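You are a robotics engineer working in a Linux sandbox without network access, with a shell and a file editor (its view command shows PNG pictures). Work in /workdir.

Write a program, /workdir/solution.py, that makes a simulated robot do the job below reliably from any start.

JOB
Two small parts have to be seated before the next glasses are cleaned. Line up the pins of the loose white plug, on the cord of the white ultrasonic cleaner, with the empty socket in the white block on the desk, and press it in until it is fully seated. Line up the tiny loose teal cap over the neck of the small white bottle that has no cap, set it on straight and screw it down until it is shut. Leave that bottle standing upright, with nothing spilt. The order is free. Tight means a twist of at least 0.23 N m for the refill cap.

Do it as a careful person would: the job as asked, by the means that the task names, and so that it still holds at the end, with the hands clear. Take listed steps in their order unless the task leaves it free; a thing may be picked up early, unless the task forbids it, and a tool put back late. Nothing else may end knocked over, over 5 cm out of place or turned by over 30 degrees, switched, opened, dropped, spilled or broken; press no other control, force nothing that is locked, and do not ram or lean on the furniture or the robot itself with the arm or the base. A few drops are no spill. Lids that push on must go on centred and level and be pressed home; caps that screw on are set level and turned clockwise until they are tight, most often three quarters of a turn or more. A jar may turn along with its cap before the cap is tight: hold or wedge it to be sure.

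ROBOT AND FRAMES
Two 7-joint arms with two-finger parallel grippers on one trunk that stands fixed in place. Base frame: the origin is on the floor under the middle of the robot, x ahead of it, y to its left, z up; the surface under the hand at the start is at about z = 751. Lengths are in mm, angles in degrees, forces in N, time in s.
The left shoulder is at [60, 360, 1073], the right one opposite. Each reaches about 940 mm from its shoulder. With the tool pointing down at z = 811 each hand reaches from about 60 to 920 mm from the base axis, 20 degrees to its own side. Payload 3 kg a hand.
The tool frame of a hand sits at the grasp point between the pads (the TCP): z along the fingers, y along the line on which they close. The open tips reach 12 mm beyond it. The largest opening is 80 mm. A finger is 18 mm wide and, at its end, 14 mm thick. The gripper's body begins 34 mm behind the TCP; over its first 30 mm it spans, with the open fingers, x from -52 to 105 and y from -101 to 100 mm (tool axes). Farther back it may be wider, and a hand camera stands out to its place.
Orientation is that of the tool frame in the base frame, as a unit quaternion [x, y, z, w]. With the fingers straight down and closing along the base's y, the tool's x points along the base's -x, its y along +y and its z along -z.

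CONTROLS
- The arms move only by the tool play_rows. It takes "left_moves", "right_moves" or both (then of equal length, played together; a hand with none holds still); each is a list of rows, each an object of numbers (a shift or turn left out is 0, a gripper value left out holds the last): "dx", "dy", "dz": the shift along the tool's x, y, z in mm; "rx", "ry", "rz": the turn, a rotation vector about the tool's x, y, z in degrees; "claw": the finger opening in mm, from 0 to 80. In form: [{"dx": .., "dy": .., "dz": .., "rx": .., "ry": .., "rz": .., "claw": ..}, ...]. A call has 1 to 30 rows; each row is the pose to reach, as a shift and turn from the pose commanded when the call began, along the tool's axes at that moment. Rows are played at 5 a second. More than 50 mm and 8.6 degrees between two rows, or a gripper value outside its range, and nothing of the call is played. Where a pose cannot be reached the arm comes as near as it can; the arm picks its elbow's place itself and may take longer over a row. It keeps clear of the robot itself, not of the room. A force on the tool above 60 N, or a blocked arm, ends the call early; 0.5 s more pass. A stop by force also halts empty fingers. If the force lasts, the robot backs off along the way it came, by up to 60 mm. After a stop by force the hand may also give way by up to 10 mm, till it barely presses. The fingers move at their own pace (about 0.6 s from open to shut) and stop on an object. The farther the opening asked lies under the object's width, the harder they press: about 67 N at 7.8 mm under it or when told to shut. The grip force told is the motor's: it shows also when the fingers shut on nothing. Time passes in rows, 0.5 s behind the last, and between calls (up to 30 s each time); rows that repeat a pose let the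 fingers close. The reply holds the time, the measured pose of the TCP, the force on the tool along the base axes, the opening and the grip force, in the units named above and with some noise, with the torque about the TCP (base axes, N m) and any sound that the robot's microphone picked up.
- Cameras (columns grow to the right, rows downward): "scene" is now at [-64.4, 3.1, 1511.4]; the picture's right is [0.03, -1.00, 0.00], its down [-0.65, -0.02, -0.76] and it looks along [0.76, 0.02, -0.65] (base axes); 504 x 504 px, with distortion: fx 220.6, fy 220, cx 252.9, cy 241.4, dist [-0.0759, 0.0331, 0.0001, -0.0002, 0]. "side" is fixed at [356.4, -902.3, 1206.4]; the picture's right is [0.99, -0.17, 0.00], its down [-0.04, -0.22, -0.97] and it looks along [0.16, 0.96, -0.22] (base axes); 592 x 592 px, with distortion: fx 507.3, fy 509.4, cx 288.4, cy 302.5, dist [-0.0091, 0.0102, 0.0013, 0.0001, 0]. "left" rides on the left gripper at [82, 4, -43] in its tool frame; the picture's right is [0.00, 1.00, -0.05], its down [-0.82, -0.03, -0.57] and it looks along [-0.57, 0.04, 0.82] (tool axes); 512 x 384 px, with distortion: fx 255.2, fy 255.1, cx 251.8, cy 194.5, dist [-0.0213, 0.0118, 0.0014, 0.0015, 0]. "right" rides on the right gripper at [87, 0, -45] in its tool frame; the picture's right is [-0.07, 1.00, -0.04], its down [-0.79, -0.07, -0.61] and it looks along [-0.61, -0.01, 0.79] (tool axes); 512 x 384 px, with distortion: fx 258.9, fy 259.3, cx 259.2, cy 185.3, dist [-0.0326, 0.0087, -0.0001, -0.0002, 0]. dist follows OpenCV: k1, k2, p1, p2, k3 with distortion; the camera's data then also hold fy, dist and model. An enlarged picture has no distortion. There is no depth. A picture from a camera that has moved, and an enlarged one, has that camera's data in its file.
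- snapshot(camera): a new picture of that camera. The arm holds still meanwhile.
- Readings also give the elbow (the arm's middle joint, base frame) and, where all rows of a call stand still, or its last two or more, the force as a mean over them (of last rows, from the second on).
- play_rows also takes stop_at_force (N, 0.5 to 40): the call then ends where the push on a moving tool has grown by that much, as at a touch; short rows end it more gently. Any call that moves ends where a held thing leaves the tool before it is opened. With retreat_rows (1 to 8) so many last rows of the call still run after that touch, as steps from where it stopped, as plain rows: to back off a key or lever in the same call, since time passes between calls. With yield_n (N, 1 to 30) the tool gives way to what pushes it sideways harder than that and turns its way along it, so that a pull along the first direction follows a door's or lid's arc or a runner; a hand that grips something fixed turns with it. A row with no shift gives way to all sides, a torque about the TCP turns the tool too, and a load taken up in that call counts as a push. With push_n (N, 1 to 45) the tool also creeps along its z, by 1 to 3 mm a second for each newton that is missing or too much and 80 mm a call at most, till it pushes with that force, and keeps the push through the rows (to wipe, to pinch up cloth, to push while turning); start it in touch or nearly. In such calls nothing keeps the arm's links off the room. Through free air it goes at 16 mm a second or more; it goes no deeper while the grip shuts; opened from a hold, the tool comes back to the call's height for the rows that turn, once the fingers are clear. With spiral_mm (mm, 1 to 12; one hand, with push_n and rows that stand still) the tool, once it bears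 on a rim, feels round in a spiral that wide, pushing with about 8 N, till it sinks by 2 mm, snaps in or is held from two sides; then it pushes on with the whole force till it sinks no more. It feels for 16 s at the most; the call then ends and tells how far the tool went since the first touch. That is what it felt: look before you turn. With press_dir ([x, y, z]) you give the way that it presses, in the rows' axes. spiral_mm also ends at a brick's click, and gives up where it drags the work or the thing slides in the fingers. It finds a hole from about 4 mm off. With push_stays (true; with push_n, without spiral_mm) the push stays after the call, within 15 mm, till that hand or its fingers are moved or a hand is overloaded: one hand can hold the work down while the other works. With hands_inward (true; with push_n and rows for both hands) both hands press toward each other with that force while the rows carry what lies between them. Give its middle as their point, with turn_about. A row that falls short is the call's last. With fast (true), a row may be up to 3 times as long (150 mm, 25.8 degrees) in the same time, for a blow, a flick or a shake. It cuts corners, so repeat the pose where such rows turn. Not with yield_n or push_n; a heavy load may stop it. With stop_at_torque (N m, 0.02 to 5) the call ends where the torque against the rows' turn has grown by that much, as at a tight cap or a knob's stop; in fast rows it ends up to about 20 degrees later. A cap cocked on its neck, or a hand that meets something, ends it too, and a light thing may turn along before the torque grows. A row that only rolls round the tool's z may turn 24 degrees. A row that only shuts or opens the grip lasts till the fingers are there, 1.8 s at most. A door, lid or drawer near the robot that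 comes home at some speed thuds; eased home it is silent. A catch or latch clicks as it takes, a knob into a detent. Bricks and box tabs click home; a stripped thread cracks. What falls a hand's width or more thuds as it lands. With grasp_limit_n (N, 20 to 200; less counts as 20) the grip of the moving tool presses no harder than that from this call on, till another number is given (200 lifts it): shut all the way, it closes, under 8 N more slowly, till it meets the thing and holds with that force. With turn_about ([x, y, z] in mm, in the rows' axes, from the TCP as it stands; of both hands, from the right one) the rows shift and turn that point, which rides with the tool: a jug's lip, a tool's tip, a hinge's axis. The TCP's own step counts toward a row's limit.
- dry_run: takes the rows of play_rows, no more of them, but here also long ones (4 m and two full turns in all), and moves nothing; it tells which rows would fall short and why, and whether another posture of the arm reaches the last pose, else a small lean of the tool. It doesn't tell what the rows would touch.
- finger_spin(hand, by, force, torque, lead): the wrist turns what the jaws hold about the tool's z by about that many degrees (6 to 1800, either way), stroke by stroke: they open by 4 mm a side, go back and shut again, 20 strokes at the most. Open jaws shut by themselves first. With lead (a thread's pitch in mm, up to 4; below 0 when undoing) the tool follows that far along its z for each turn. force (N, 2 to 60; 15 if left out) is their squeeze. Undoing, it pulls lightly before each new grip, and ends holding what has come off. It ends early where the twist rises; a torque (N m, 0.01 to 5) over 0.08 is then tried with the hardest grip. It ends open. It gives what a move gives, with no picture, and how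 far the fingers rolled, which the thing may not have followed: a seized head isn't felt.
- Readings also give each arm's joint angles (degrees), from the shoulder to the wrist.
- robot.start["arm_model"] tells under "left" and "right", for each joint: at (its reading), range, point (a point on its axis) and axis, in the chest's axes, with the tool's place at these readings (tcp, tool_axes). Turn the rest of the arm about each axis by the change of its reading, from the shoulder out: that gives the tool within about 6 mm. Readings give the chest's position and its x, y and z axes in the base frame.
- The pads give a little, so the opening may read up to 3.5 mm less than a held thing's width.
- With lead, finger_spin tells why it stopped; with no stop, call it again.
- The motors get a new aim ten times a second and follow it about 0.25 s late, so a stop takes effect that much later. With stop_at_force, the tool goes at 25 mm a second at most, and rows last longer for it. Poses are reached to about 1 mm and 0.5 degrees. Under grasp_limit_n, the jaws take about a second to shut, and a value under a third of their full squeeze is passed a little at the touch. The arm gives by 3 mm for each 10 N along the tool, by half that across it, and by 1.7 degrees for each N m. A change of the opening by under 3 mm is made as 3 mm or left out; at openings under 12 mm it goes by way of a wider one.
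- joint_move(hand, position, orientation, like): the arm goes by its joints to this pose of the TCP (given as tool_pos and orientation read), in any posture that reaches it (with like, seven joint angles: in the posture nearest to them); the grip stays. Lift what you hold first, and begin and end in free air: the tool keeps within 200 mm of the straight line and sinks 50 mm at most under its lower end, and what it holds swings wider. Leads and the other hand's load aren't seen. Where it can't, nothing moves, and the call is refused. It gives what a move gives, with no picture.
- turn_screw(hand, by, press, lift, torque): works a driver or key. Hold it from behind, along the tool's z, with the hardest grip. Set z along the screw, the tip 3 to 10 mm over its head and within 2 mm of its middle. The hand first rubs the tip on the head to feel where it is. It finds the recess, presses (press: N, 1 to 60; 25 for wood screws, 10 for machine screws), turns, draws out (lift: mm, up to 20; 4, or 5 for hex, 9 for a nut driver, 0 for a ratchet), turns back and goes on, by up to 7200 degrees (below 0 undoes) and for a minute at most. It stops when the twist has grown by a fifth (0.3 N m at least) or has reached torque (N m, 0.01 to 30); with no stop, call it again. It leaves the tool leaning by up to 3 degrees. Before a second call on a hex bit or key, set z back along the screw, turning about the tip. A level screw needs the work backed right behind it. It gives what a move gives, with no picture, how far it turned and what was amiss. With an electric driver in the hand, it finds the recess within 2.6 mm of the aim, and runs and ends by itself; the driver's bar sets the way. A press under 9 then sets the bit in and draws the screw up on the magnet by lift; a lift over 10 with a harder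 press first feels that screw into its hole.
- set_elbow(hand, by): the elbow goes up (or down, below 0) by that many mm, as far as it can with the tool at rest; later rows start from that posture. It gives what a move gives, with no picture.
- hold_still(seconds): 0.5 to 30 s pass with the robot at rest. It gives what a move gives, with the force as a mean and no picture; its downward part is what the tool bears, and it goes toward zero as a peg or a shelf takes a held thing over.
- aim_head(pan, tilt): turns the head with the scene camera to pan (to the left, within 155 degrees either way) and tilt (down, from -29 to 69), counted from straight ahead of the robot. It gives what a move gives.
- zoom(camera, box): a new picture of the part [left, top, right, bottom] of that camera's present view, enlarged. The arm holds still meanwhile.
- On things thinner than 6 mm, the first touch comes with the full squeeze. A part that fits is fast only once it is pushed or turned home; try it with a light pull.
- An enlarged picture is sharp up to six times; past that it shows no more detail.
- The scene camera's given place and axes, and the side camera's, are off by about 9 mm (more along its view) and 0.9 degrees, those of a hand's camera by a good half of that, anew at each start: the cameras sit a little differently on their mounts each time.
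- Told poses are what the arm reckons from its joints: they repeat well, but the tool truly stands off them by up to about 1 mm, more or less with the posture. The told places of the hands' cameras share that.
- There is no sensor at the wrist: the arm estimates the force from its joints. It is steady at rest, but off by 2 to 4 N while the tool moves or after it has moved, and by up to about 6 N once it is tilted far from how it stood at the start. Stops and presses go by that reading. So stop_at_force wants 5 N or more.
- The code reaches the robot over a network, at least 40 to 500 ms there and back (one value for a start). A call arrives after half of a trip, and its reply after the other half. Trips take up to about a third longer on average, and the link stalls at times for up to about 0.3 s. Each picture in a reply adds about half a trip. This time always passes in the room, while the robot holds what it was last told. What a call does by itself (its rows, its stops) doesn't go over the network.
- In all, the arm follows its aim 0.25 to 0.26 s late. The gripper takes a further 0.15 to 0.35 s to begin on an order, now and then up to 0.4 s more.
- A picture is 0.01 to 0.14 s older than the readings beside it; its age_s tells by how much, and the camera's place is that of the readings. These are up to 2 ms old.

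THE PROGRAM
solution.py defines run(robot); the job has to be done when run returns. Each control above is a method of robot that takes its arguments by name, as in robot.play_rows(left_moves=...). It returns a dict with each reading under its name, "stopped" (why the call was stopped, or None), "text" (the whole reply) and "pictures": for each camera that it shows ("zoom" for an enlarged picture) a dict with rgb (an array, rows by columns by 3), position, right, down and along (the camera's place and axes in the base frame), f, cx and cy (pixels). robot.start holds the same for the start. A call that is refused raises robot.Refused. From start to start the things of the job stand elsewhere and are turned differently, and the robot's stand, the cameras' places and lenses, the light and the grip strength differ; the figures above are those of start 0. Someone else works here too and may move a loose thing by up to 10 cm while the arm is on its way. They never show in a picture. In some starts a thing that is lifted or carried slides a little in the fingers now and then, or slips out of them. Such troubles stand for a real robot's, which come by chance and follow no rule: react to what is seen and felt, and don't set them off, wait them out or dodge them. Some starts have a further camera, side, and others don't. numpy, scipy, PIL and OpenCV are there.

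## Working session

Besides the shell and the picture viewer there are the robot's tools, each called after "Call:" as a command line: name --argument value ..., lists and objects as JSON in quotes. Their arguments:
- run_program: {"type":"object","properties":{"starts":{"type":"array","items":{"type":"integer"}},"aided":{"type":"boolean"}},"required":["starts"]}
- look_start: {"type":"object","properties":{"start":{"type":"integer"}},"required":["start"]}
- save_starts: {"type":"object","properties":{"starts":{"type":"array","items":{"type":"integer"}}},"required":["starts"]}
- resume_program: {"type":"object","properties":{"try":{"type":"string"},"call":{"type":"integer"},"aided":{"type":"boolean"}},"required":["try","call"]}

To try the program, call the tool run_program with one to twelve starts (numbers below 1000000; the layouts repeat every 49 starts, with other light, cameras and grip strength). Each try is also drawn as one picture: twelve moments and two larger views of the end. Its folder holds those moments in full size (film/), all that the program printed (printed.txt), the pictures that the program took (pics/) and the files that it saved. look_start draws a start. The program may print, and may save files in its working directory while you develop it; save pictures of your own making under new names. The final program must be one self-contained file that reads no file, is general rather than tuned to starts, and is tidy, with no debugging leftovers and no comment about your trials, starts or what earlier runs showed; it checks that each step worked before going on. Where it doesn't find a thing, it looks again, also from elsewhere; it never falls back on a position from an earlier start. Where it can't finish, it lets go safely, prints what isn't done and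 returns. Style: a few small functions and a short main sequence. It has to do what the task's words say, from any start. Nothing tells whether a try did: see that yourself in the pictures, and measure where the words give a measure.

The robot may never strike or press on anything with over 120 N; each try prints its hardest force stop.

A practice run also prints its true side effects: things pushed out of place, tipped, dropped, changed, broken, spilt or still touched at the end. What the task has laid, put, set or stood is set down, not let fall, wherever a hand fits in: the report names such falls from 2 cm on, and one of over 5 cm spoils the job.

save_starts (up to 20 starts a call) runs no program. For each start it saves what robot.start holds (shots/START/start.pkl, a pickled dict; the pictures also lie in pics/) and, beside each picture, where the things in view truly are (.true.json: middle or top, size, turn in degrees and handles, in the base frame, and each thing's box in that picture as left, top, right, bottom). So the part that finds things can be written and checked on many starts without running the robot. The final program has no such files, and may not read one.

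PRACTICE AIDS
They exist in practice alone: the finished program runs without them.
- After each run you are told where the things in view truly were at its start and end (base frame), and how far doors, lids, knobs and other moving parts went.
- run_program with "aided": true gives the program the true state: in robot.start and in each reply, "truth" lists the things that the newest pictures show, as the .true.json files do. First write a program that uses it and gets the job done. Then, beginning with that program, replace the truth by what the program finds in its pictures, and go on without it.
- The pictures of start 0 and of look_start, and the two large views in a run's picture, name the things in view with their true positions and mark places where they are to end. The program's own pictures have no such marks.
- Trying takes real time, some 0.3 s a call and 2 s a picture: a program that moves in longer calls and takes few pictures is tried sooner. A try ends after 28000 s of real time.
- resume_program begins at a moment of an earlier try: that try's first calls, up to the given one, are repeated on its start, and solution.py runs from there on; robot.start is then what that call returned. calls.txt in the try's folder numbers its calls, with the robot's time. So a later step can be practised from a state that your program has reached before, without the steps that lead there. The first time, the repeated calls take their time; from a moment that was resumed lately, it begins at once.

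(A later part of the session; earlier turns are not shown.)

```bash
cd /workdir && ls && ls src dev && wc -l src/*.py && cat dev/aid.py
```

```text
dev
good_059.py
pics
runs
shots
solution.py
src
src_bak_045
src_bak_052
src_bak_056
src_bak_058
src_bak_062
src_bak_070
src_bak_075
src_bak_077
src_bak_081
src_bak_085
src_bak_088
src_bak_089
src_bak_090
start0
dev:
a.py
af.py
aid.py
al.py
allc.py
base0.py
base1.py
cord0.pkl
cord1.pkl
cord13.pkl
cord17.pkl
cord18.pkl
cord20.pkl
cord22.pkl
cord23.pkl
cord28.pkl
cord3.pkl
cord32.pkl
cord33.pkl
cord34.pkl
cord35.pkl
cord36.pkl
cord37.pkl
cord38.pkl
cord39.pkl
cord4.pkl
cord40.pkl
cord42.pkl
cord43.pkl
cord44.pkl
cord45.pkl
cord46.pkl
cord48.pkl
cord8.pkl
cord9.pkl
cords.py
drift.py
ds.py
ed.py
hd.py
ih.py
kin0.py
last.py
layout.py
mk.sh
mkr.sh
mont.py
off.py
ov.py
pa.sh
par.sh
pic.py
pics.py
pinch.py
plot.py
res.sh
rod.py
rod2.py
rod3.py
rod4.py
rod5.py
rod6.py
rod8.py
rod9.py
s2.sh
s3.py
s4.py
sp.py
sum.py
t1.py
t10.py
t11.py
t12.py
t13.py
t14.py
t15.py
t16.py
t2.py
t3.py
t4.py
t5.py
t6.py
t7.py
t8.py
t9.py
t_cap.py
t_help.py
t_hook.py
t_plug.py
t_two.py
tc.py
tidy.sh
tops.py
truth.py
v.py
w.py
x_lib.py

src:
a_head.py
b_arm.py
c_move.py
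d_view.py
e_fit.py
f_find.py
g_cap.py
h_plug.py
i_plugging.py
j_main.py
   96 src/a_head.py
   65 src/b_arm.py
  301 src/c_move.py
   82 src/d_view.py
   96 src/e_fit.py
  194 src/f_find.py
  183 src/g_cap.py
  257 src/h_plug.py
  264 src/i_plugging.py
   23 src/j_main.py
 1561 total
import pickle, time, traceback
np.set_printoptions(precision=2,suppress=True,linewidth=220)
LOG=open('log.txt','w'); CALLS=open('long.txt','w'); DATA={}; CELL=[]; DEPTH=[0]
def log(*a):
    print(*a,file=LOG,flush=True); print(*a,file=CALLS,flush=True)
def tr(cell=None): return {k:v[-1] for k,v in DATA.get('truth',{}).items()}
def brief(x):
    if isinstance(x,Handing): return 'Plan(%.2f h) %s'%(x.worth,brief(x.offer))
    if isinstance(x,Fit): return 'Fit(%.2f %s)'%(x.share,brief(x.place))
    if isinstance(x,Plan): return 'Plan(%.2f %s %s %s)'%(x.worth,x.arm.side,x.postures[0].round(),brief(x.route[-1]))
    if isinstance(x,np.ndarray) and x.shape==(4,4): return '%s z%s h%.0f'%(x[:3,3].round(1),x[:3,2].round(2),heading_of(x))
    if isinstance(x,np.ndarray) and x.size>12: return 'arr%s'%(x.shape,)
    if isinstance(x,tuple): return ' | '.join(map(brief,x))
    if isinstance(x,float): return '%.2f'%x
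    return str(x)
def show(arm,tag,names=()):
    o=arm.cell.state;T=tr();h=arm.side
    log(tag,o['time'],o[h+'_tool_pos'],'F',o[h+'_wrist_force'],'gap',o[h+'_finger_gap'],*[(T[n]['centre'],T[n]['yaw'],T[n]['tilt']) for n in names if n in T])
def pack(v): return dict(rgb=cv2.imencode('.png',v.raw)[1],position=v.pose[:3,3],right=v.pose[:3,0],down=v.pose[:3,1],along=v.pose[:3,2],f=v.focal,cx=v.middle[0],cy=v.middle[1])
def dump(): pickle.dump(DATA,open('data.pkl','wb'))
class Spy:
    def __init__(s,r): s.r=r; s.start=r.start; s.Refused=r.Refused; s.note(r.start); s.n=0
    def note(s,o):
        for t in o.get('truth',[]):
            if t['name']=='refill cap' and t['centre'][1]>380 and t['centre'][2]>800: continue
            DATA.setdefault('truth',{}).setdefault(t['name'],[]).append(t)
        return o
    def __getattr__(s,n):
        def call(**k):
            s.n+=1
            try: o=s.note(getattr(s.r,n)(**k))
            except s.Refused as e:
                log('REFUSED',s.n,n,e,np.round(k.get('like',0)),np.round(k.get('position',0)),'from',CELL and 'hand' in k and CELL[0].state[k['hand']+'_joint angles']); raise
            h=k.get('hand') or ('left' if 'left_moves' in k else 'right' if 'right_moves' in k else None)
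            if h:
                extra=[l[:200] for l in o['text'].split('\n') if not l.startswith(('left_','right_','chest','head','time','right joints','left joints','stops so far'))]
                line=('   #%d'%s.n,n[:5],h[0],o['time'],o[h+'_tool_pos'],'F',o[h+'_wrist_force'],'Tz',o['left_ft_torque'][2],o['right_ft_torque'][2],'gap',o[h+'_finger_gap'],o[h+'_grasp_force'],np.round(o[h+'_joint angles']),{a:b for a,b in k.items() if a in('push_n','stop_at_force','spiral_mm')} or '',extra or '')
                (log if (extra and n=='play_rows' and 'stop_at_force' not in k) or (o['stopped'] and n!='play_rows') else lambda *a:print(*a,file=CALLS,flush=True))(*line)
            else: print('   #%d'%s.n,n,k.get('camera',''),file=CALLS)
            return o
        return call
_vi=View.__init__
def _v(s,p,*a): _vi(s,p,*a); s.raw=np.asarray(p['rgb'],np.uint8)
View.__init__=_v
_ci=Cell.__init__
def _c(s,r): _ci(s,Spy(r)); CELL[:]=[s]
Cell.__init__=_c
def trace(name,note=None,owner=None):
    f=getattr(owner,name) if owner else globals().get(name)
    if f is None: return
    def g(*a,**k):
        t=time.process_time()
        try: r=f(*a,**k)
        except Failed as e: log('#%d'%CELL[0].robot.n,name,'FAILED',e); raise
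        log('#%d'%CELL[0].robot.n,name,brief(r) if r is not None else '',(note(r,*a,**k) or '') if note else '','(%.0fs)'%(time.process_time()-t) if time.process_time()-t>5 else ''); return r
    g.__name__=name
    setattr(owner,name,g) if owner else globals().__setitem__(name,g)
def store(tag,**k): DATA.setdefault(tag,[]).append(k)
def _sv(r,cell):
    DATA['desk']=cell.room.desk; DATA['corr']=cell.corrections
    return 'socket %s yaw %.1f '%(cell.room.at(11,0,80).round(1),turn_of(cell.room.desk)[2]-90)+' '.join(str(np.r_[c[:3,3],turn_of(c)].round(1)) for c in cell.corrections.values())+' n=%d'%calibrate.n
trace('survey',_sv)
trace('measure',lambda r,c,s,f,**k:('cap' if s is CAP else 'bottle')+' '+getattr(c,'side','scene'))
trace('fit_plug',lambda r,room,v,c:store('fit_plug',views=[pack(x) for x in v],middle=c,r=tuple(fit_plug.last)) or 'share %.2f n%d sc %.0f'%(fit_plug.last.share,len(v),getattr(trace_cord,'score',0)))
trace('spot_plug',lambda r,room,v:store('cord' if len(v)>3 else 'cord0',views=[pack(x) for x in v],place=r,boxes=dict(room.boxes),score=trace_cord.score))
trace('find_plug',lambda r,cell:DATA['cord'][-1].update(plug=r[0],r=r[1]))
trace('hook',lambda r,arm,held,mouth,h,t:'held %s turn %d depth %.1f'%(brief(held),t,(arm.tool@held)[2,3]-mouth[2]))
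trace('stroke',lambda r,arm,*a:'%s gap %s F %s'%(arm.tool[:3,3].round(1),a[1],arm.other.read('wrist_force')))
for n in ('set_cap','plan_screwing','screw_cap'): trace(n)
def attempt(f,*a):
    try: f(*a); return True
    except Failed as e: log('failed',e)
    except Exception: log(traceback.format_exc())
    finally: dump()
trace('fit_cap',lambda r,v,m:store('fit_cap',views=[pack(x) for x in v],middle=m,r=tuple(r),truth=tr().get('refill cap')) or 'hollow %.2f'%fit_cap.hollow)
def _pd(p,cell,plug,cord,*a):
    if not p: return 'NONE'
    G=p.route[2]; sw=np.diff(np.unwrap([heading_of(T) for T in p.route],period=360)).sum()
    w=38; PLAY=14; up=len(p.route)>8 and (p.route[-1]@inverse(G)@plug)[2,1]<0; g=inverse(plug)@G
    return '{%s%s l%.0f r%.0f h%.1f a%.0f w%.0f}'%('SLV' if w<20 else 'side' if abs(G[:3,1]@plug[:3,0])>.7 else 'END','^'*int(up)+'H'*int(p.route[5][2,3]>950),np.degrees(np.arccos(-G[2,2])),np.degrees(np.arctan2(-g[0,2],-g[2,2])),hindrance(p.arm,G,cord,w+PLAY),(inverse(G)@p.route[1])[1,3],sw)
trace('plan_plugging',_pd); trace('plan_shifting',_pd); trace('plan_stretching',_pd)
for n in ('rearrange_cap','plan_dragging','shift_plug','drag_plug','insert_plug','press_plug','socket_is_empty','find_bottle'): trace(n)
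PN=['ultrasonic cleaner plug']
def resumed(robot,desk,corr):
    class R:
        start=dict(robot.start); Refused=robot.Refused
        def __getattr__(s,n): return getattr(robot,n)
    R.start['pictures']={}
    for c in ('scene','left','right'):
        o=robot.snapshot(camera=c); p=dict(R.start['pictures'],**o['pictures']); R.start.update(o); R.start['pictures']=p
    cell=Cell(R()); DATA['desk']=cell.room.desk=np.array(desk); DATA['corr']={k:np.array(v) for k,v in corr.items()}; cell.corrections={k:np.array(v) for k,v in corr.items()}
    return cell
def finish(cell):
    if cell.room.desk is not None: cell.view(cell.room.at(-200,180,40),380)
    U=DATA.get('truth',{}).get('ultrasonic cleaner')
    if U: log('CLEANER moved',np.subtract(U[-1]['centre'],U[0]['centre']))
    log('END',cell.state['time']); dump()
    cell.do('aim_head',pan=120,tilt=0)
@contextlib.contextmanager
def watch(cell,plan,side=112,slope=25):
    """debug: the left camera watches every move of the right arm"""
    L=cell.left; rest=L.rest; mv=Arm.move
    def m(s,*a,**k):
        r=mv(s,*a,**k)
        if s is cell.right and length((s.tool-DATA.get('wl',0))[:3,3])>21:
            DATA['wl']=s.tool
            v=L.view((s.tool[:3,3]*3+cell.room.at(*CORD_OUTLET))/4,150); store('watch',view=pack(v),n=cell.robot.n); U=DATA['truth']['ultrasonic cleaner']
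            log('   watch',cell.robot.n,apply(inverse(cell.room.desk),s.tool[:3,3]).round(),np.subtract(U[-1]['centre'],U[0]['centre']))
        return r
    if plan.arm is cell.right and L.aim(cell.room.at(-130,100,60),side,slope,560): L.rest=L.tool; Arm.move=m
    try: yield
    finally: Arm.move=mv; L.rest=rest
trace('plan_handing',lambda h,cell,plug,cord:h and '%s hold %.1f'%(_pd(h.give,cell,plug,cord),h.hold.worth)); trace('hand_over'); trace('plan_lifting',lambda h,cell,plug,cord:h and '%s hold %.1f'%(_pd(h.hold,cell,plug,cord),h.hold.worth))
DBG=[]
```

```bash
cd /workdir && cat src/a_head.py src/b_arm.py src/c_move.py src/d_view.py
```

```text
"""Screw the cap on the refill bottle and plug in the ultrasonic cleaner.

Lengths are in mm and angles in degrees; a pose is a 4 x 4 matrix in the base frame.
"""
import contextlib
import itertools
from collections import namedtuple

import cv2
import numpy as np
from scipy import ndimage
from scipy.optimize import least_squares
from scipy.spatial.distance import cdist
from scipy.spatial.transform import Rotation
from scipy.stats import binom

UP = np.array([0.0, 0.0, 1.0])
TEAL, WHITE = (-1, 1, 0), (1, 1, -1)
PLUG_WIDTH, PLUG_CLAW, CORD_WIDTH, CORD_CLAW = 38, 52, 6.5, 32
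PINS_WIDTH, PINS_CLAW = 23.6, 38
CORD_OUTLET, CORD_LENGTH = (-165, 292, 16), 380
SWING_SPOTS = (-180, 55, 0), (-195, 100, 0), (-240, 110, 0)
OFFER_SPOTS = (-250, 110, 185), (-235, 145, 235)
OFFERS = (-195, 35, 0), (-210, 35, 30), (-180, 35, -30), (-190, 15, -90), (-30, 0, 90)
RNG = np.random.default_rng(0)
SEEDS = np.array([(-a, 20, a, 110, b, 40, c) for a in (-40, 0, 40) for b in (-90, 0, 90) for c in (-130, 40)], float)

Plan = namedtuple("Plan", "worth arm route postures")
Handing = namedtuple("Handing", "worth offer turn give hold")
Fit = namedtuple("Fit", "share place")


class Failed(Exception):
    """A step could not be done."""


TROUBLES = Failed, ValueError, cv2.error  # a picture that makes no sense counts as a failed step


# ---------------------------------------------------------------- geometry

def unit(v):
    return v / np.maximum(np.linalg.norm(v, axis=-1, keepdims=True), 1e-9)


def length(v):
    return np.linalg.norm(v, axis=-1)


def pose(place=(0, 0, 0), turn=(0, 0, 0)):
    """Pose (or a stack of poses) from a place and a rotation vector."""
    place, turn = np.broadcast_arrays(np.asarray(place, float), np.asarray(turn, float))
    T = np.tile(np.eye(4), place.shape[:-1] + (1, 1))
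    T[..., :3, :3] = Rotation.from_rotvec(np.radians(turn)).as_matrix()
    T[..., :3, 3] = place
    return T


def turn_of(T):
    return np.degrees(Rotation.from_matrix(T[..., :3, :3]).as_rotvec())


def inverse(T):
    return np.linalg.inv(T)


def apply(T, points):
    points = np.asarray(points, float)
    if points.ndim == 1:
        return T[..., :3, :3] @ points + T[..., :3, 3]
    return points @ np.swapaxes(T[..., :3, :3], -1, -2) + T[..., None, :3, 3]


def shifted(T, by):
    return pose(by) @ T


def tool_pose(place, heading, lean=0.0):
    """Fingers down with the camera towards heading, then the fingers swung that way by lean."""
    return pose(place, (0, 0, heading)) @ pose(turn=(0, -lean, 0)) @ pose(turn=(180, 0, 0))


def bearing(v):
    return np.degrees(np.arctan2(v[1], v[0]))


def heading_of(tool):
    return bearing(np.cross(UP, tool[:3, 1]))


def between(A, B, shares):
    """Poses on the straight way from A to B."""
    step = inverse(A) @ B
    return [A @ pose(step[..., :3, 3] * s, turn_of(step) * s) for s in shares]


# ---------------------------------------------------------------- arm model and planning

class Kinematics:
    """One arm as a chain of joints, wrapped in spheres. Works on stacks of postures."""

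    def __init__(self, model, chest, camera):
        self.zero = np.array(model["at"])
        self.low, self.high = np.array(model["range"]).T
        self.low[3] = 35  # keeps the elbow short of its full stretch
        self.points = np.array(model["point"]) + chest
        self.axes = unit(np.array(model["axis"]))
        self.cross = np.cross(np.eye(3), self.axes[:, None])
        self.tool = pose(np.array(model["tcp"]) + chest, turn_of(np.array(model["tool_axes"]).T))
        shoulder, elbow, wrist = self.points[[1, 3, 4]]
        mirror = -np.sign(shoulder[1])  # the left arm is the right one's mirror image
        back = self.axes[4] * np.sign(self.axes[4] @ (elbow - wrist))
        forearm = ((0, 0, 58), (0, 65, 62), (-20, 93, 34), (70, 88, 42), (130, 80, 42), (190, 40, 62), (250, 0, 65), (320, 0, 68))
        self.links = [(4, wrist + b * back + mirror * s * self.axes[5], r) for b, s, r in forearm] + [
            (2, elbow, 95), (2, (shoulder + elbow) / 2, 90),
            (0, shoulder, 125), (0, shoulder - 140 * UP, 90), (0, shoulder - 280 * UP, 105)]
        self.hand = np.array(
            [(0, y, -53, 21) for y in np.linspace(-82, 82, 9)] + [(0, y, -80, 30) for y in np.linspace(-75, 75, 7)]
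            + [(-38, y, z, 18) for y in (-12, 12) for z in (-54, -72)]
            + [(*apply(camera, (0, 0, -15)), 22), (60, 0, -78, 16)]
            + [(0, 88 * mirror, -105, 16), (0, 0, -128, 50), (0, -62 * mirror, -122, 32), (0, 0, -190, 56), (0, 0, -245, 56)])

    def chain(self, Q):
        """The motion of each link away from the model's posture."""
        a = np.radians(Q - self.zero)[..., None, None]
        R = np.eye(3) + np.sin(a) * self.cross + (1 - np.cos(a)) * (self.cross @ self.cross)
        T = np.tile(np.eye(4), Q.shape + (1, 1))
        T[..., :3, :3] = R
        T[..., :3, 3] = self.points - np.einsum("bjkl,jl->bjk", R, self.points)
        for j in range(1, 7):
            T[:, j] = T[:, j - 1] @ T[:, j]
        return T

    def solve(self, Q, goals, steps=40):
        """Postures near Q that reach the goals, and which of them do."""
        for _ in range(steps):
            T = self.chain(Q)
            tool = T[:, 6] @ self.tool
            miss = np.c_[(goals[..., :3, 3] - tool[:, :3, 3]) / 300,
                         np.radians(turn_of(goals[..., :3, :3] @ tool[:, :3, :3].swapaxes(1, 2)))]
            axes = np.einsum("bjkl,jl->bjk", T[..., :3, :3], self.axes)
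            points = np.einsum("bjkl,jl->bjk", T[..., :3, :3], self.points) + T[..., :3, 3]
            J = np.concatenate([np.cross(axes, tool[:, None, :3, 3] - points) / 300, axes], 2)
            step = np.degrees(J @ np.linalg.solve(J.swapaxes(1, 2) @ J + 1e-3 * np.eye(6), miss[..., None]))[..., 0]
            Q = np.clip(Q + step / np.maximum(1, length(step) / 40)[:, None], self.low + 2, self.high - 2)
        return Q, length(miss) < 2e-3

    def hand_spheres(self, claw):
        """Centres and radii in the tool frame. The fingertips are left out, as they go among the things."""
        hand = np.array([(0, claw / 2 + 14, -22, 13), (0, -claw / 2 - 14, -22, 13), *self.hand])
        return hand[:, :3], hand[:, 3]

    def spheres(self, Q, claw):
        T, (hand, radii) = self.chain(Q), self.hand_spheres(claw)
        centres = [apply(T[:, 6] @ self.tool, hand)] + [apply(T[:, j], [c]) for j, c, _ in self.links]
        return np.concatenate(centres, 1), np.r_[radii, [r for _, _, r in self.links]]

    def slack(self, Q):
        return np.minimum(Q - self.low, self.high - Q).min(-1)


class Room:
    """Boxes that the arms keep clear of, in the desk frame.

    That frame lies on the desk under the socket's holes, with x into the socket and y to the left.
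    """

    def __init__(self):
        self.desk = None
        self.boxes = {
            "shelf": [(-80, 95, 250), (235, 1000, 320)], "shelf end": [(-80, 68, 234), (235, 95, 320)],
            "shelf leg": [(50, 68, 0), (200, 105, 250)], "block": [(0, -54, 0), (70, 54, 128)],
            "cleaner": [(-252, 290, 0), (-122, 500, 100)], "glasses": [(-52, 229, 0), (-22, 365, 44)],
            "temples": [(-40, 240, 0), (115, 380, 42)],
            "lamp": [(-80, -240, 285), (240, -60, 460)], "monitor": [(70, 400, 320), (170, 1030, 680)],
            "jug": [(-530, 615, 0), (-245, 940, 150)], "left things": [(-300, 545, 0), (235, 1200, 130)],
            "back": [(130, -400, 0), (400, 1200, 250)], "wall": [(240, -900, 0), (400, 1500, 1500)],
            "side wall": [(-1500, -900, 0), (400, -720, 1500)]}

    def at(self, *point):
        return apply(self.desk, point)

    def at_block(self, points):
        x, y, _ = apply(inverse(self.desk), points).T
        return (x > -5) & (y < 85)

    def note_bottle(self, foot):
        """The bottle is kept as its axis; clearance() adds its radius."""
        x, y, _ = apply(inverse(self.desk), foot)
        self.boxes["bottle"] = [(x, y, 0), (x, y, 90)]

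    def clearance(self, centres, radii, skip):
        """For each set of spheres, the least gap to the boxes and the least height over the desk."""
        local = apply(inverse(self.desk), centres).astype(np.float32).T.copy()
        gaps = np.inf
        for name, box in self.boxes.items():
            if name not in skip:
                gap = np.sqrt(sum((v - v.clip(low, high)) ** 2 for v, low, high in zip(local, *np.float32(box))))
                gaps = np.minimum(gaps, gap - 23 * (name == "bottle"))
        return (gaps.T - radii).min(1), (local[2].T - radii).min(1)

    def hides(self, target, eye):
        line = np.linspace(target + unit(eye - target), eye, 100)[None]
        return self.clearance(line, 0, skip=("glasses", "temples", "jug"))[0][0] <= 0


class Arm:
    """One arm: its readings, its moves and the choice of its postures."""

    def __init__(self, cell, side):
        self.cell, self.side, self.width = cell, side, np.inf
        self.mount = inverse(self.tool) @ cell.lenses[side].pose
        self.kin = Kinematics(cell.state["arm_model"][side], cell.state["chest position"], self.mount)
        self.rest = tool_pose((400, 480 if side == "left" else -480, 1200), 180)

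    def read(self, name):
        return np.array(self.cell.state[f"{self.side}_{name}"], float)

    @property
    def tool(self):
        return pose(self.read("tool_pos"), Rotation.from_quat(self.read("orientation")).as_rotvec(degrees=True))

    @property
    def other(self):
        return self.cell.right if self.side == "left" else self.cell.left

    def play(self, steps, claw=None, **options):
        """Play steps given in the tool frame; tells why the call was stopped, if it was."""
        rows = [dict(zip(("dx", "dy", "dz", "rx", "ry", "rz"), map(float, (*T[:3, 3], *turn_of(T))))) for T in steps]
        if claw is not None:
            rows = [dict(row, claw=float(claw)) for row in rows]
        return self.cell.do("play_rows", **{f"{self.side}_moves": rows}, **options)["stopped"]

    def move(self, goal, pace=40, **options):
        """Go straight to the goal. The last row is short, so that the arm settles exactly."""
        step = inverse(self.tool) @ goal
        way, turn = length(step[:3, 3]), length(turn_of(step))
        count = int(max(way / pace, turn / 8)) + 1
        if count > 28:
            return self.move(between(self.tool, goal, [0.5])[0], pace, **options) or self.move(goal, pace, **options)
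        last = 1 / max(way / 2.5, turn / 1.2, 1)
        shares = [*np.linspace(0, 1 - last, count + 1)[1:], 1] if last < 0.5 else [1]
        return self.play(between(np.eye(4), step, shares), **options)

    def settle(self, goal):
        """Go to the goal and take out what error is left."""
        self.move(goal, 20)
        for _ in range(3):
            step = inverse(self.tool) @ goal
            if max(length(step[:3, 3]), length(turn_of(step))) < 0.3:
                break
            self.play([step @ pose((0, 0, -2.5))] * 2 + [step])

    def grip(self, claw, force=200):
        self.width = np.inf
        self.play([np.eye(4)], claw, grasp_limit_n=force)

    def apart(self, centres, radii, beside):
        """For each set of spheres, the least gap to the other arm in the posture beside, or else as it is now."""
        others, sizes = self.other.kin.spheres((self.other.read("joint angles") if beside is None else beside)[None], 60)
        sizes[-len(self.kin.links):] += 30  # an elbow drifts off its planned course
        return ((cdist(centres.reshape(-1, 3), others[0]) - sizes).min(1).reshape(-1, len(radii)) - radii).min(1)

    def clearance(self, Q, claw, skip=(), beside=None):
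        """For each posture, the least gap to the room and the robot, and the least height over the desk."""
        centres, radii = self.kin.spheres(Q, claw)
        gap, height = self.cell.room.clearance(centres[:, :-3], radii[:-3], skip)
        own = length(centres[:, :-8, None] - centres[:, None, -4:]) - radii[:-8, None] - radii[-4:]
        return np.minimum(gap, np.minimum(self.apart(centres, radii, beside), own.min((1, 2)))), height

    def hand_gaps(self, routes, claw, floor=0, skip=()):
        """For each route (a list of poses), the least gap that the hand alone has at its poses."""
        centres, radii = self.kin.hand_spheres(claw)
        gap, height = self.cell.room.clearance(apply(np.reshape(routes, (-1, 4, 4)), centres), radii, skip)
        return np.minimum(gap, height - floor).reshape(len(routes), -1).min(1)

    def choose(self, routes, claw, merit=0.0, margin=25, least=0, floor=0, skip=(), beside=(None,), seeds=SEEDS):
        """Of several routes the best that the arm can follow clear of everything, or None.

        beside tells the posture of the other arm, pose by pose.
        """
        if not routes:
            return None
        routes, now, gap = np.array(routes), self.read("joint angles"), self.hand_gaps(routes, claw, floor, skip)
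        merit = RNG.normal(merit, self.cell.variety, len(routes))
        promise = np.where(gap > least, merit + 2 * np.minimum(gap / margin, 1), -np.inf)
        order, best = np.argsort(-promise)[:min(900, (gap > least).sum())], None
        for batch in (order[k:k + 30] for k in range(0, len(order), 30)):
            if best and best.worth > promise[batch[0]] + 0.3:
                break
            index = np.repeat(batch, len(seeds) + 1)
            Q = np.tile([now, *seeds], (len(batch), 1))[:, None]
            ease = np.full(len(Q), np.inf)
            for step in range(4 * routes.shape[1] - 3):
                goals, = between(routes[index, step // 4], routes[index, (step + 3) // 4], [step % 4 / 4])
                postures, keep = self.kin.solve(Q[:, -1], goals, 5 if step else 20)
                gap_now, height = self.clearance(postures, claw, skip, beside[:(step + 7) // 4][-1])
                gap_now = np.minimum(gap_now, height - floor)
                ease = np.minimum(ease, 2 * np.minimum(gap_now / margin, 1) + np.minimum(self.kin.slack(postures) / 20, 1))
                keep &= gap_now > least
                Q, index, ease = np.concatenate([Q, postures[:, None]], 1)[keep], index[keep], ease[keep]
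                if not len(Q):
                    break
            worth = ease + merit[index] - length(Q[:, 1, :5:2]) / 400 - length(Q[:, 1] - now) / 600
            best = best_plan([best] + [Plan(w, self, routes[i], q[1::4]) for w, i, q in zip(worth, index, Q)])
        return best

    def rate(self, ways):
        """For chains of postures: their cost, the way covered along each, and how far it stays within safe gaps."""
        Q = ways.reshape(-1, 7)
        gap, height = np.reshape(self.clearance(Q, self.read("finger_gap")), (2, len(ways), -1))
        places = (self.kin.chain(Q)[:, 6] @ self.kin.tool)[:, :3, 3].reshape(len(ways), -1, 3)
        strides = length(np.gradient(places, axis=1)) + 2 * length(np.gradient(ways, axis=1))
        risk = 60 * np.maximum(0, 1 - gap / 90) ** 3 + 30 * np.maximum(0, 1 - height / 160) ** 2
        run, gap = strides.cumsum(1), np.minimum(gap, height)
        needed = np.minimum(gap[:, :1] + run / 12, gap[:, -1:] + (run[:, -1:] - run) / 12).clip(max=45) - 10
        return (strides * (1 + risk)).sum(1), run, (gap - needed).min(1)

    def way_to(self, goal):
        """Postures that lead to the goal in short stages, well clear of things and high over the desk."""
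        curve = binom.pmf(range(5), 4, np.linspace(0, 1, 60)[:, None])
        for spread in (0, *range(35, 75, 5)):
            best = middle = np.linspace(self.read("joint angles"), goal, 5)
            while spread > 4:
                knots = np.tile(best, (32, 1, 1))
                knots[1:, 1:4] = RNG.normal(middle[1:4], spread, (31, 3, 7)).clip(self.kin.low + 5, self.kin.high - 5)
                cost, _, safety = self.rate(curve @ knots)
                knots = knots[np.argsort(cost - 100 * np.minimum(safety, 0))]
                best, middle, spread = knots[0], knots[:6].mean(0), spread * 0.8
            cost, run, safety = (value[0] for value in self.rate(curve @ best[None]))
            if safety > 0 and (spread or cost < 1.3 * run[-1]):
                stops = np.linspace(0, run[-1], int(run[-1] / 220) + 2)[1:]
                return (curve @ best)[np.searchsorted(run, stops)]
        raise Failed("the arm has no clear way")

    def travel(self, goal):
        """Go to a posture by the joints."""
        for Q in self.way_to(goal):
            T = self.kin.chain(Q[None])[0, 6] @ self.kin.tool
            if self.cell.do("joint_move", hand=self.side, position=T[:3, 3].tolist(), like=Q.tolist(),
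                            orientation=Rotation.from_matrix(T[:3, :3]).as_quat().tolist())["stopped"]:
                raise Failed("the arm met something on its way")

    def park(self):
        if length((self.tool - self.rest)[:3, 3]) > 20:
            self.travel(sure(self.choose([[self.rest]], 80)).postures[0])

    def view(self, target, reach):
        """An enlarged picture of what lies within reach of the target."""
        return self.cell.zoom(self.side, self.tool @ self.mount, target, reach)

    def aim(self, target, side, slope, distance, rolls=range(-180, 180, 30)):
        """Point the camera at the target from about that side, slope and distance; tells whether it could."""
        for back, drop, swing in itertools.product((0, 50, 110, 190), (0, 12, -12), (0, 20, -20)):
            camera = pose(target, (side + swing + 90) * UP) @ pose(turn=(drop - slope - 90, 0, 0))
            camera = camera @ pose((0, 0, -distance - back))
            if not self.cell.room.hides(target, camera[:3, 3]):
                routes = [[camera @ pose(turn=roll * UP) @ inverse(self.mount)] for roll in rolls]
                plan = self.choose(routes, 80, margin=80, least=45, floor=65)
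                if plan:
                    self.travel(plan.postures[0])
                    return True
        return False

    def approach(self, goal):
        """Go to the goal gently; on meeting something, go back."""
        start = self.tool
        if self.move(goal, 5, stop_at_force=12):
            self.move(start, 15)
            raise Failed("the hand met something on its way")
        self.settle(goal)

    def holds(self, slack=5):
        return max(2, self.width - slack) < self.read("finger_gap") < self.width + slack

    def take(self, width, force=200):
        self.grip(0, force)
        if abs(self.read("finger_gap") - width) > 5:
            raise Failed("the fingers missed what they should take")
        self.width = width

    def carry(self, way):
        for goal in way:
            if self.move(goal, 15) or not self.holds():
                raise Failed("what the hand carried slipped out or got caught")

    def put_down(self, way):
        """Carry what is held along the way, the last leg of it only till it touches."""
        self.carry(way[:-1])
        self.move(way[-1], 5, stop_at_force=7)

    def press(self, direction, force, **options):
        self.play([np.eye(4)] * 12, push_n=force, press_dir=(direction @ self.tool[:3, :3]).tolist(), **options)

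    def withdraw(self, claw, way):
        """Let go and draw back along the fingers, as far as there is room for it."""
        self.grip(claw)
        ways = np.linspace(20, way, 5)
        routes = [[self.tool, self.tool @ pose(-back * UP)] for back in ways]
        plan = self.choose(routes, claw, ways / 50, margin=10, least=-30, floor=-30, skip=["bottle"], seeds=())
        self.move((plan.route if plan else routes[0])[1], 15)


def best_plan(plans):
    return max(filter(None, plans), key=lambda plan: plan.worth, default=None)


def sure(plan):
    if plan is None:
        raise Failed("no arm can get there")
    return plan


def begin(plans):
    """Bring an arm to the start of the best of the plans."""
    plan = sure(best_plan(plans))
    if not plan.arm.other.holds():
        plan.arm.other.park()
    plan.arm.travel(plan.postures[0])
    return plan


class Cell:
    """The robot with its newest readings, and the room."""

    def __init__(self, robot):
        self.robot, self.state, self.room, self.sounds = robot, dict(robot.start), Room(), ""
        self.variety = 0.0  # grows with each new try of a step, so that other plans get their turn
        self.lenses = {name: View(picture) for name, picture in robot.start["pictures"].items()}
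        self.corrections = {name: np.eye(4) for name in self.lenses}
        self.arms = self.left, self.right = Arm(self, "left"), Arm(self, "right")

    def do(self, control, **arguments):
        try:
            reply = getattr(self.robot, control)(**arguments)
        except self.robot.Refused as refusal:
            raise Failed(f"{control} was refused: {refusal}") from None
        self.state.update(reply)
        self.sounds += "".join(line for line in reply["text"].splitlines() if line.startswith("heard"))
        return reply

    def park(self):
        for arm in self.arms:
            arm.park()

    def turn_head(self, pan, tilt):
        self.do("aim_head", pan=pan, tilt=tilt)
        self.lenses["scene"] = View(self.do("snapshot", camera="scene")["pictures"]["scene"])

    def view(self, target, reach):
        """An enlarged picture from the head of what lies within reach of the target."""
        return self.zoom("scene", self.lenses["scene"].pose, target, reach)

    def zoom(self, camera, place, target, reach):
        lens = self.lenses[camera]
        x, y, depth = apply(inverse(place @ self.corrections[camera]), target)
        half = lens.size * min(0.5, reach * lens.focal / depth / lens.size[1])
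        middle = np.clip(lens.middle + lens.focal * np.array([x, y]) / depth, half, lens.size - half)
        box = [int(v) for v in (*(middle - half), *(middle + half))]
        return View(self.do("zoom", camera=camera, box=box)["pictures"]["zoom"], self.corrections[camera])


# ---------------------------------------------------------------- pictures

class View:
    """A picture with its camera."""

    def __init__(self, picture, correction=np.eye(4)):
        self.rgb = cv2.GaussianBlur(np.asarray(picture["rgb"], np.float32), (0, 0), 1)
        axes = np.array([picture[name] for name in ("right", "down", "along")]).T
        self.pose = pose(picture["position"], turn_of(axes)) @ correction
        self.focal, self.middle = picture["f"], np.array([picture["cx"], picture["cy"]])
        self.size = np.array(self.rgb.shape[1::-1])
        self.tones = 3 * self.rgb - 2 * self.rgb.mean(2, keepdims=True)

    def project(self, points):
        local = apply(inverse(self.pose), points)
        return self.middle + self.scale(points)[..., None] * local[..., :2]

    def rays(self, pixels):
        return unit(np.insert(pixels - self.middle, 2, self.focal, -1)) @ self.pose[:3, :3].T

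    def on_level(self, pixels, height):
        eye, rays = self.pose[:3, 3], self.rays(pixels)
        return eye + rays * (height - eye[2]) / rays[..., 2:]

    def scale(self, point):
        """Pixels to the mm at that point."""
        return self.focal / np.maximum(apply(inverse(self.pose), point)[..., 2], 20)

    def disc(self, height, width):
        """A filter kernel of that width in mm, for things at that height in the middle of the picture."""
        size = int(width * self.scale(self.on_level(self.size / 2, height))) | 1
        return cv2.getStructuringElement(cv2.MORPH_ELLIPSE, (size, size))


def circle(radius, height=0.0):
    angles = np.linspace(0, 2 * np.pi, 48, endpoint=False)
    return np.c_[radius * np.cos(angles), radius * np.sin(angles), np.full(48, height)]


def sample(image, pixels):
    return cv2.remap(image, pixels.astype(np.float32), None, cv2.INTER_LINEAR, borderMode=cv2.BORDER_REPLICATE)


def find_holes(view, height):
    """Pixels of the socket's left and right hole: a pair of black dots on a wide, light ground."""
    grey = view.rgb.mean(2)
    ground = cv2.morphologyEx(grey, cv2.MORPH_CLOSE, view.disc(height, 10))
    dark = 0.65 - grey / (ground + 1)
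    labels, count = ndimage.label(dark > 0)
    dots = np.reshape(ndimage.center_of_mass(dark, labels, range(1, count + 1)), (-1, 2))[:, ::-1]
    places = view.on_level(dots, height)
    best, found = 0.45, None
    for pair in np.argwhere(length(places[:, None] - places - (0, 19, 0)) < 6):
        around = places[pair].mean(0) + np.r_[circle(3), circle(19)][:, ::-1]
        light = sample(grey, view.project(around[None]))
        contrast = (light.min() - sample(grey, dots[None, pair]).max()) / (light.max() + 10)
        if contrast > best:
            best, found = contrast, dots[pair]
    return found


def calibrate(sights, desk):
    """From sights of the holes (camera, view, pixels): the desk frame and how each camera really sits."""
    spreads = {"scene": [5, 5, 11, 0.6, 0.6, 0.6], "left": [3, 3, 7, 0.3, 0.3, 0.3], "right": [3, 3, 7, 0.3, 0.3, 0.3]}

    def unpack(x):
        errors = x[4:].reshape(3, 6) * list(spreads.values())
        return desk @ pose(x[:3], x[3] * UP), dict(zip(spreads, pose(errors[:, :3], errors[:, 3:])))

    def misses(x):
        frame, corrections = unpack(x)
        holes, found = apply(frame, [(0, 9.5, 80), (0, -9.5, 80)]), [x[4:]]
        for camera, view, pixels in sights:
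            local = apply(inverse(view.pose @ corrections[camera]), holes)
            a, b = (pixels - view.middle) * local[:, 2:] / view.focal - local[:, :2]
            found += [(a + b) / 0.8, (a - b) * view.scale(holes[0]) / 0.15]
        return np.concatenate(found)

    calibrate.n = len(sights)  # DEBUG
    return unpack(least_squares(misses, np.zeros(22), loss="soft_l1", f_scale=2).x)
```

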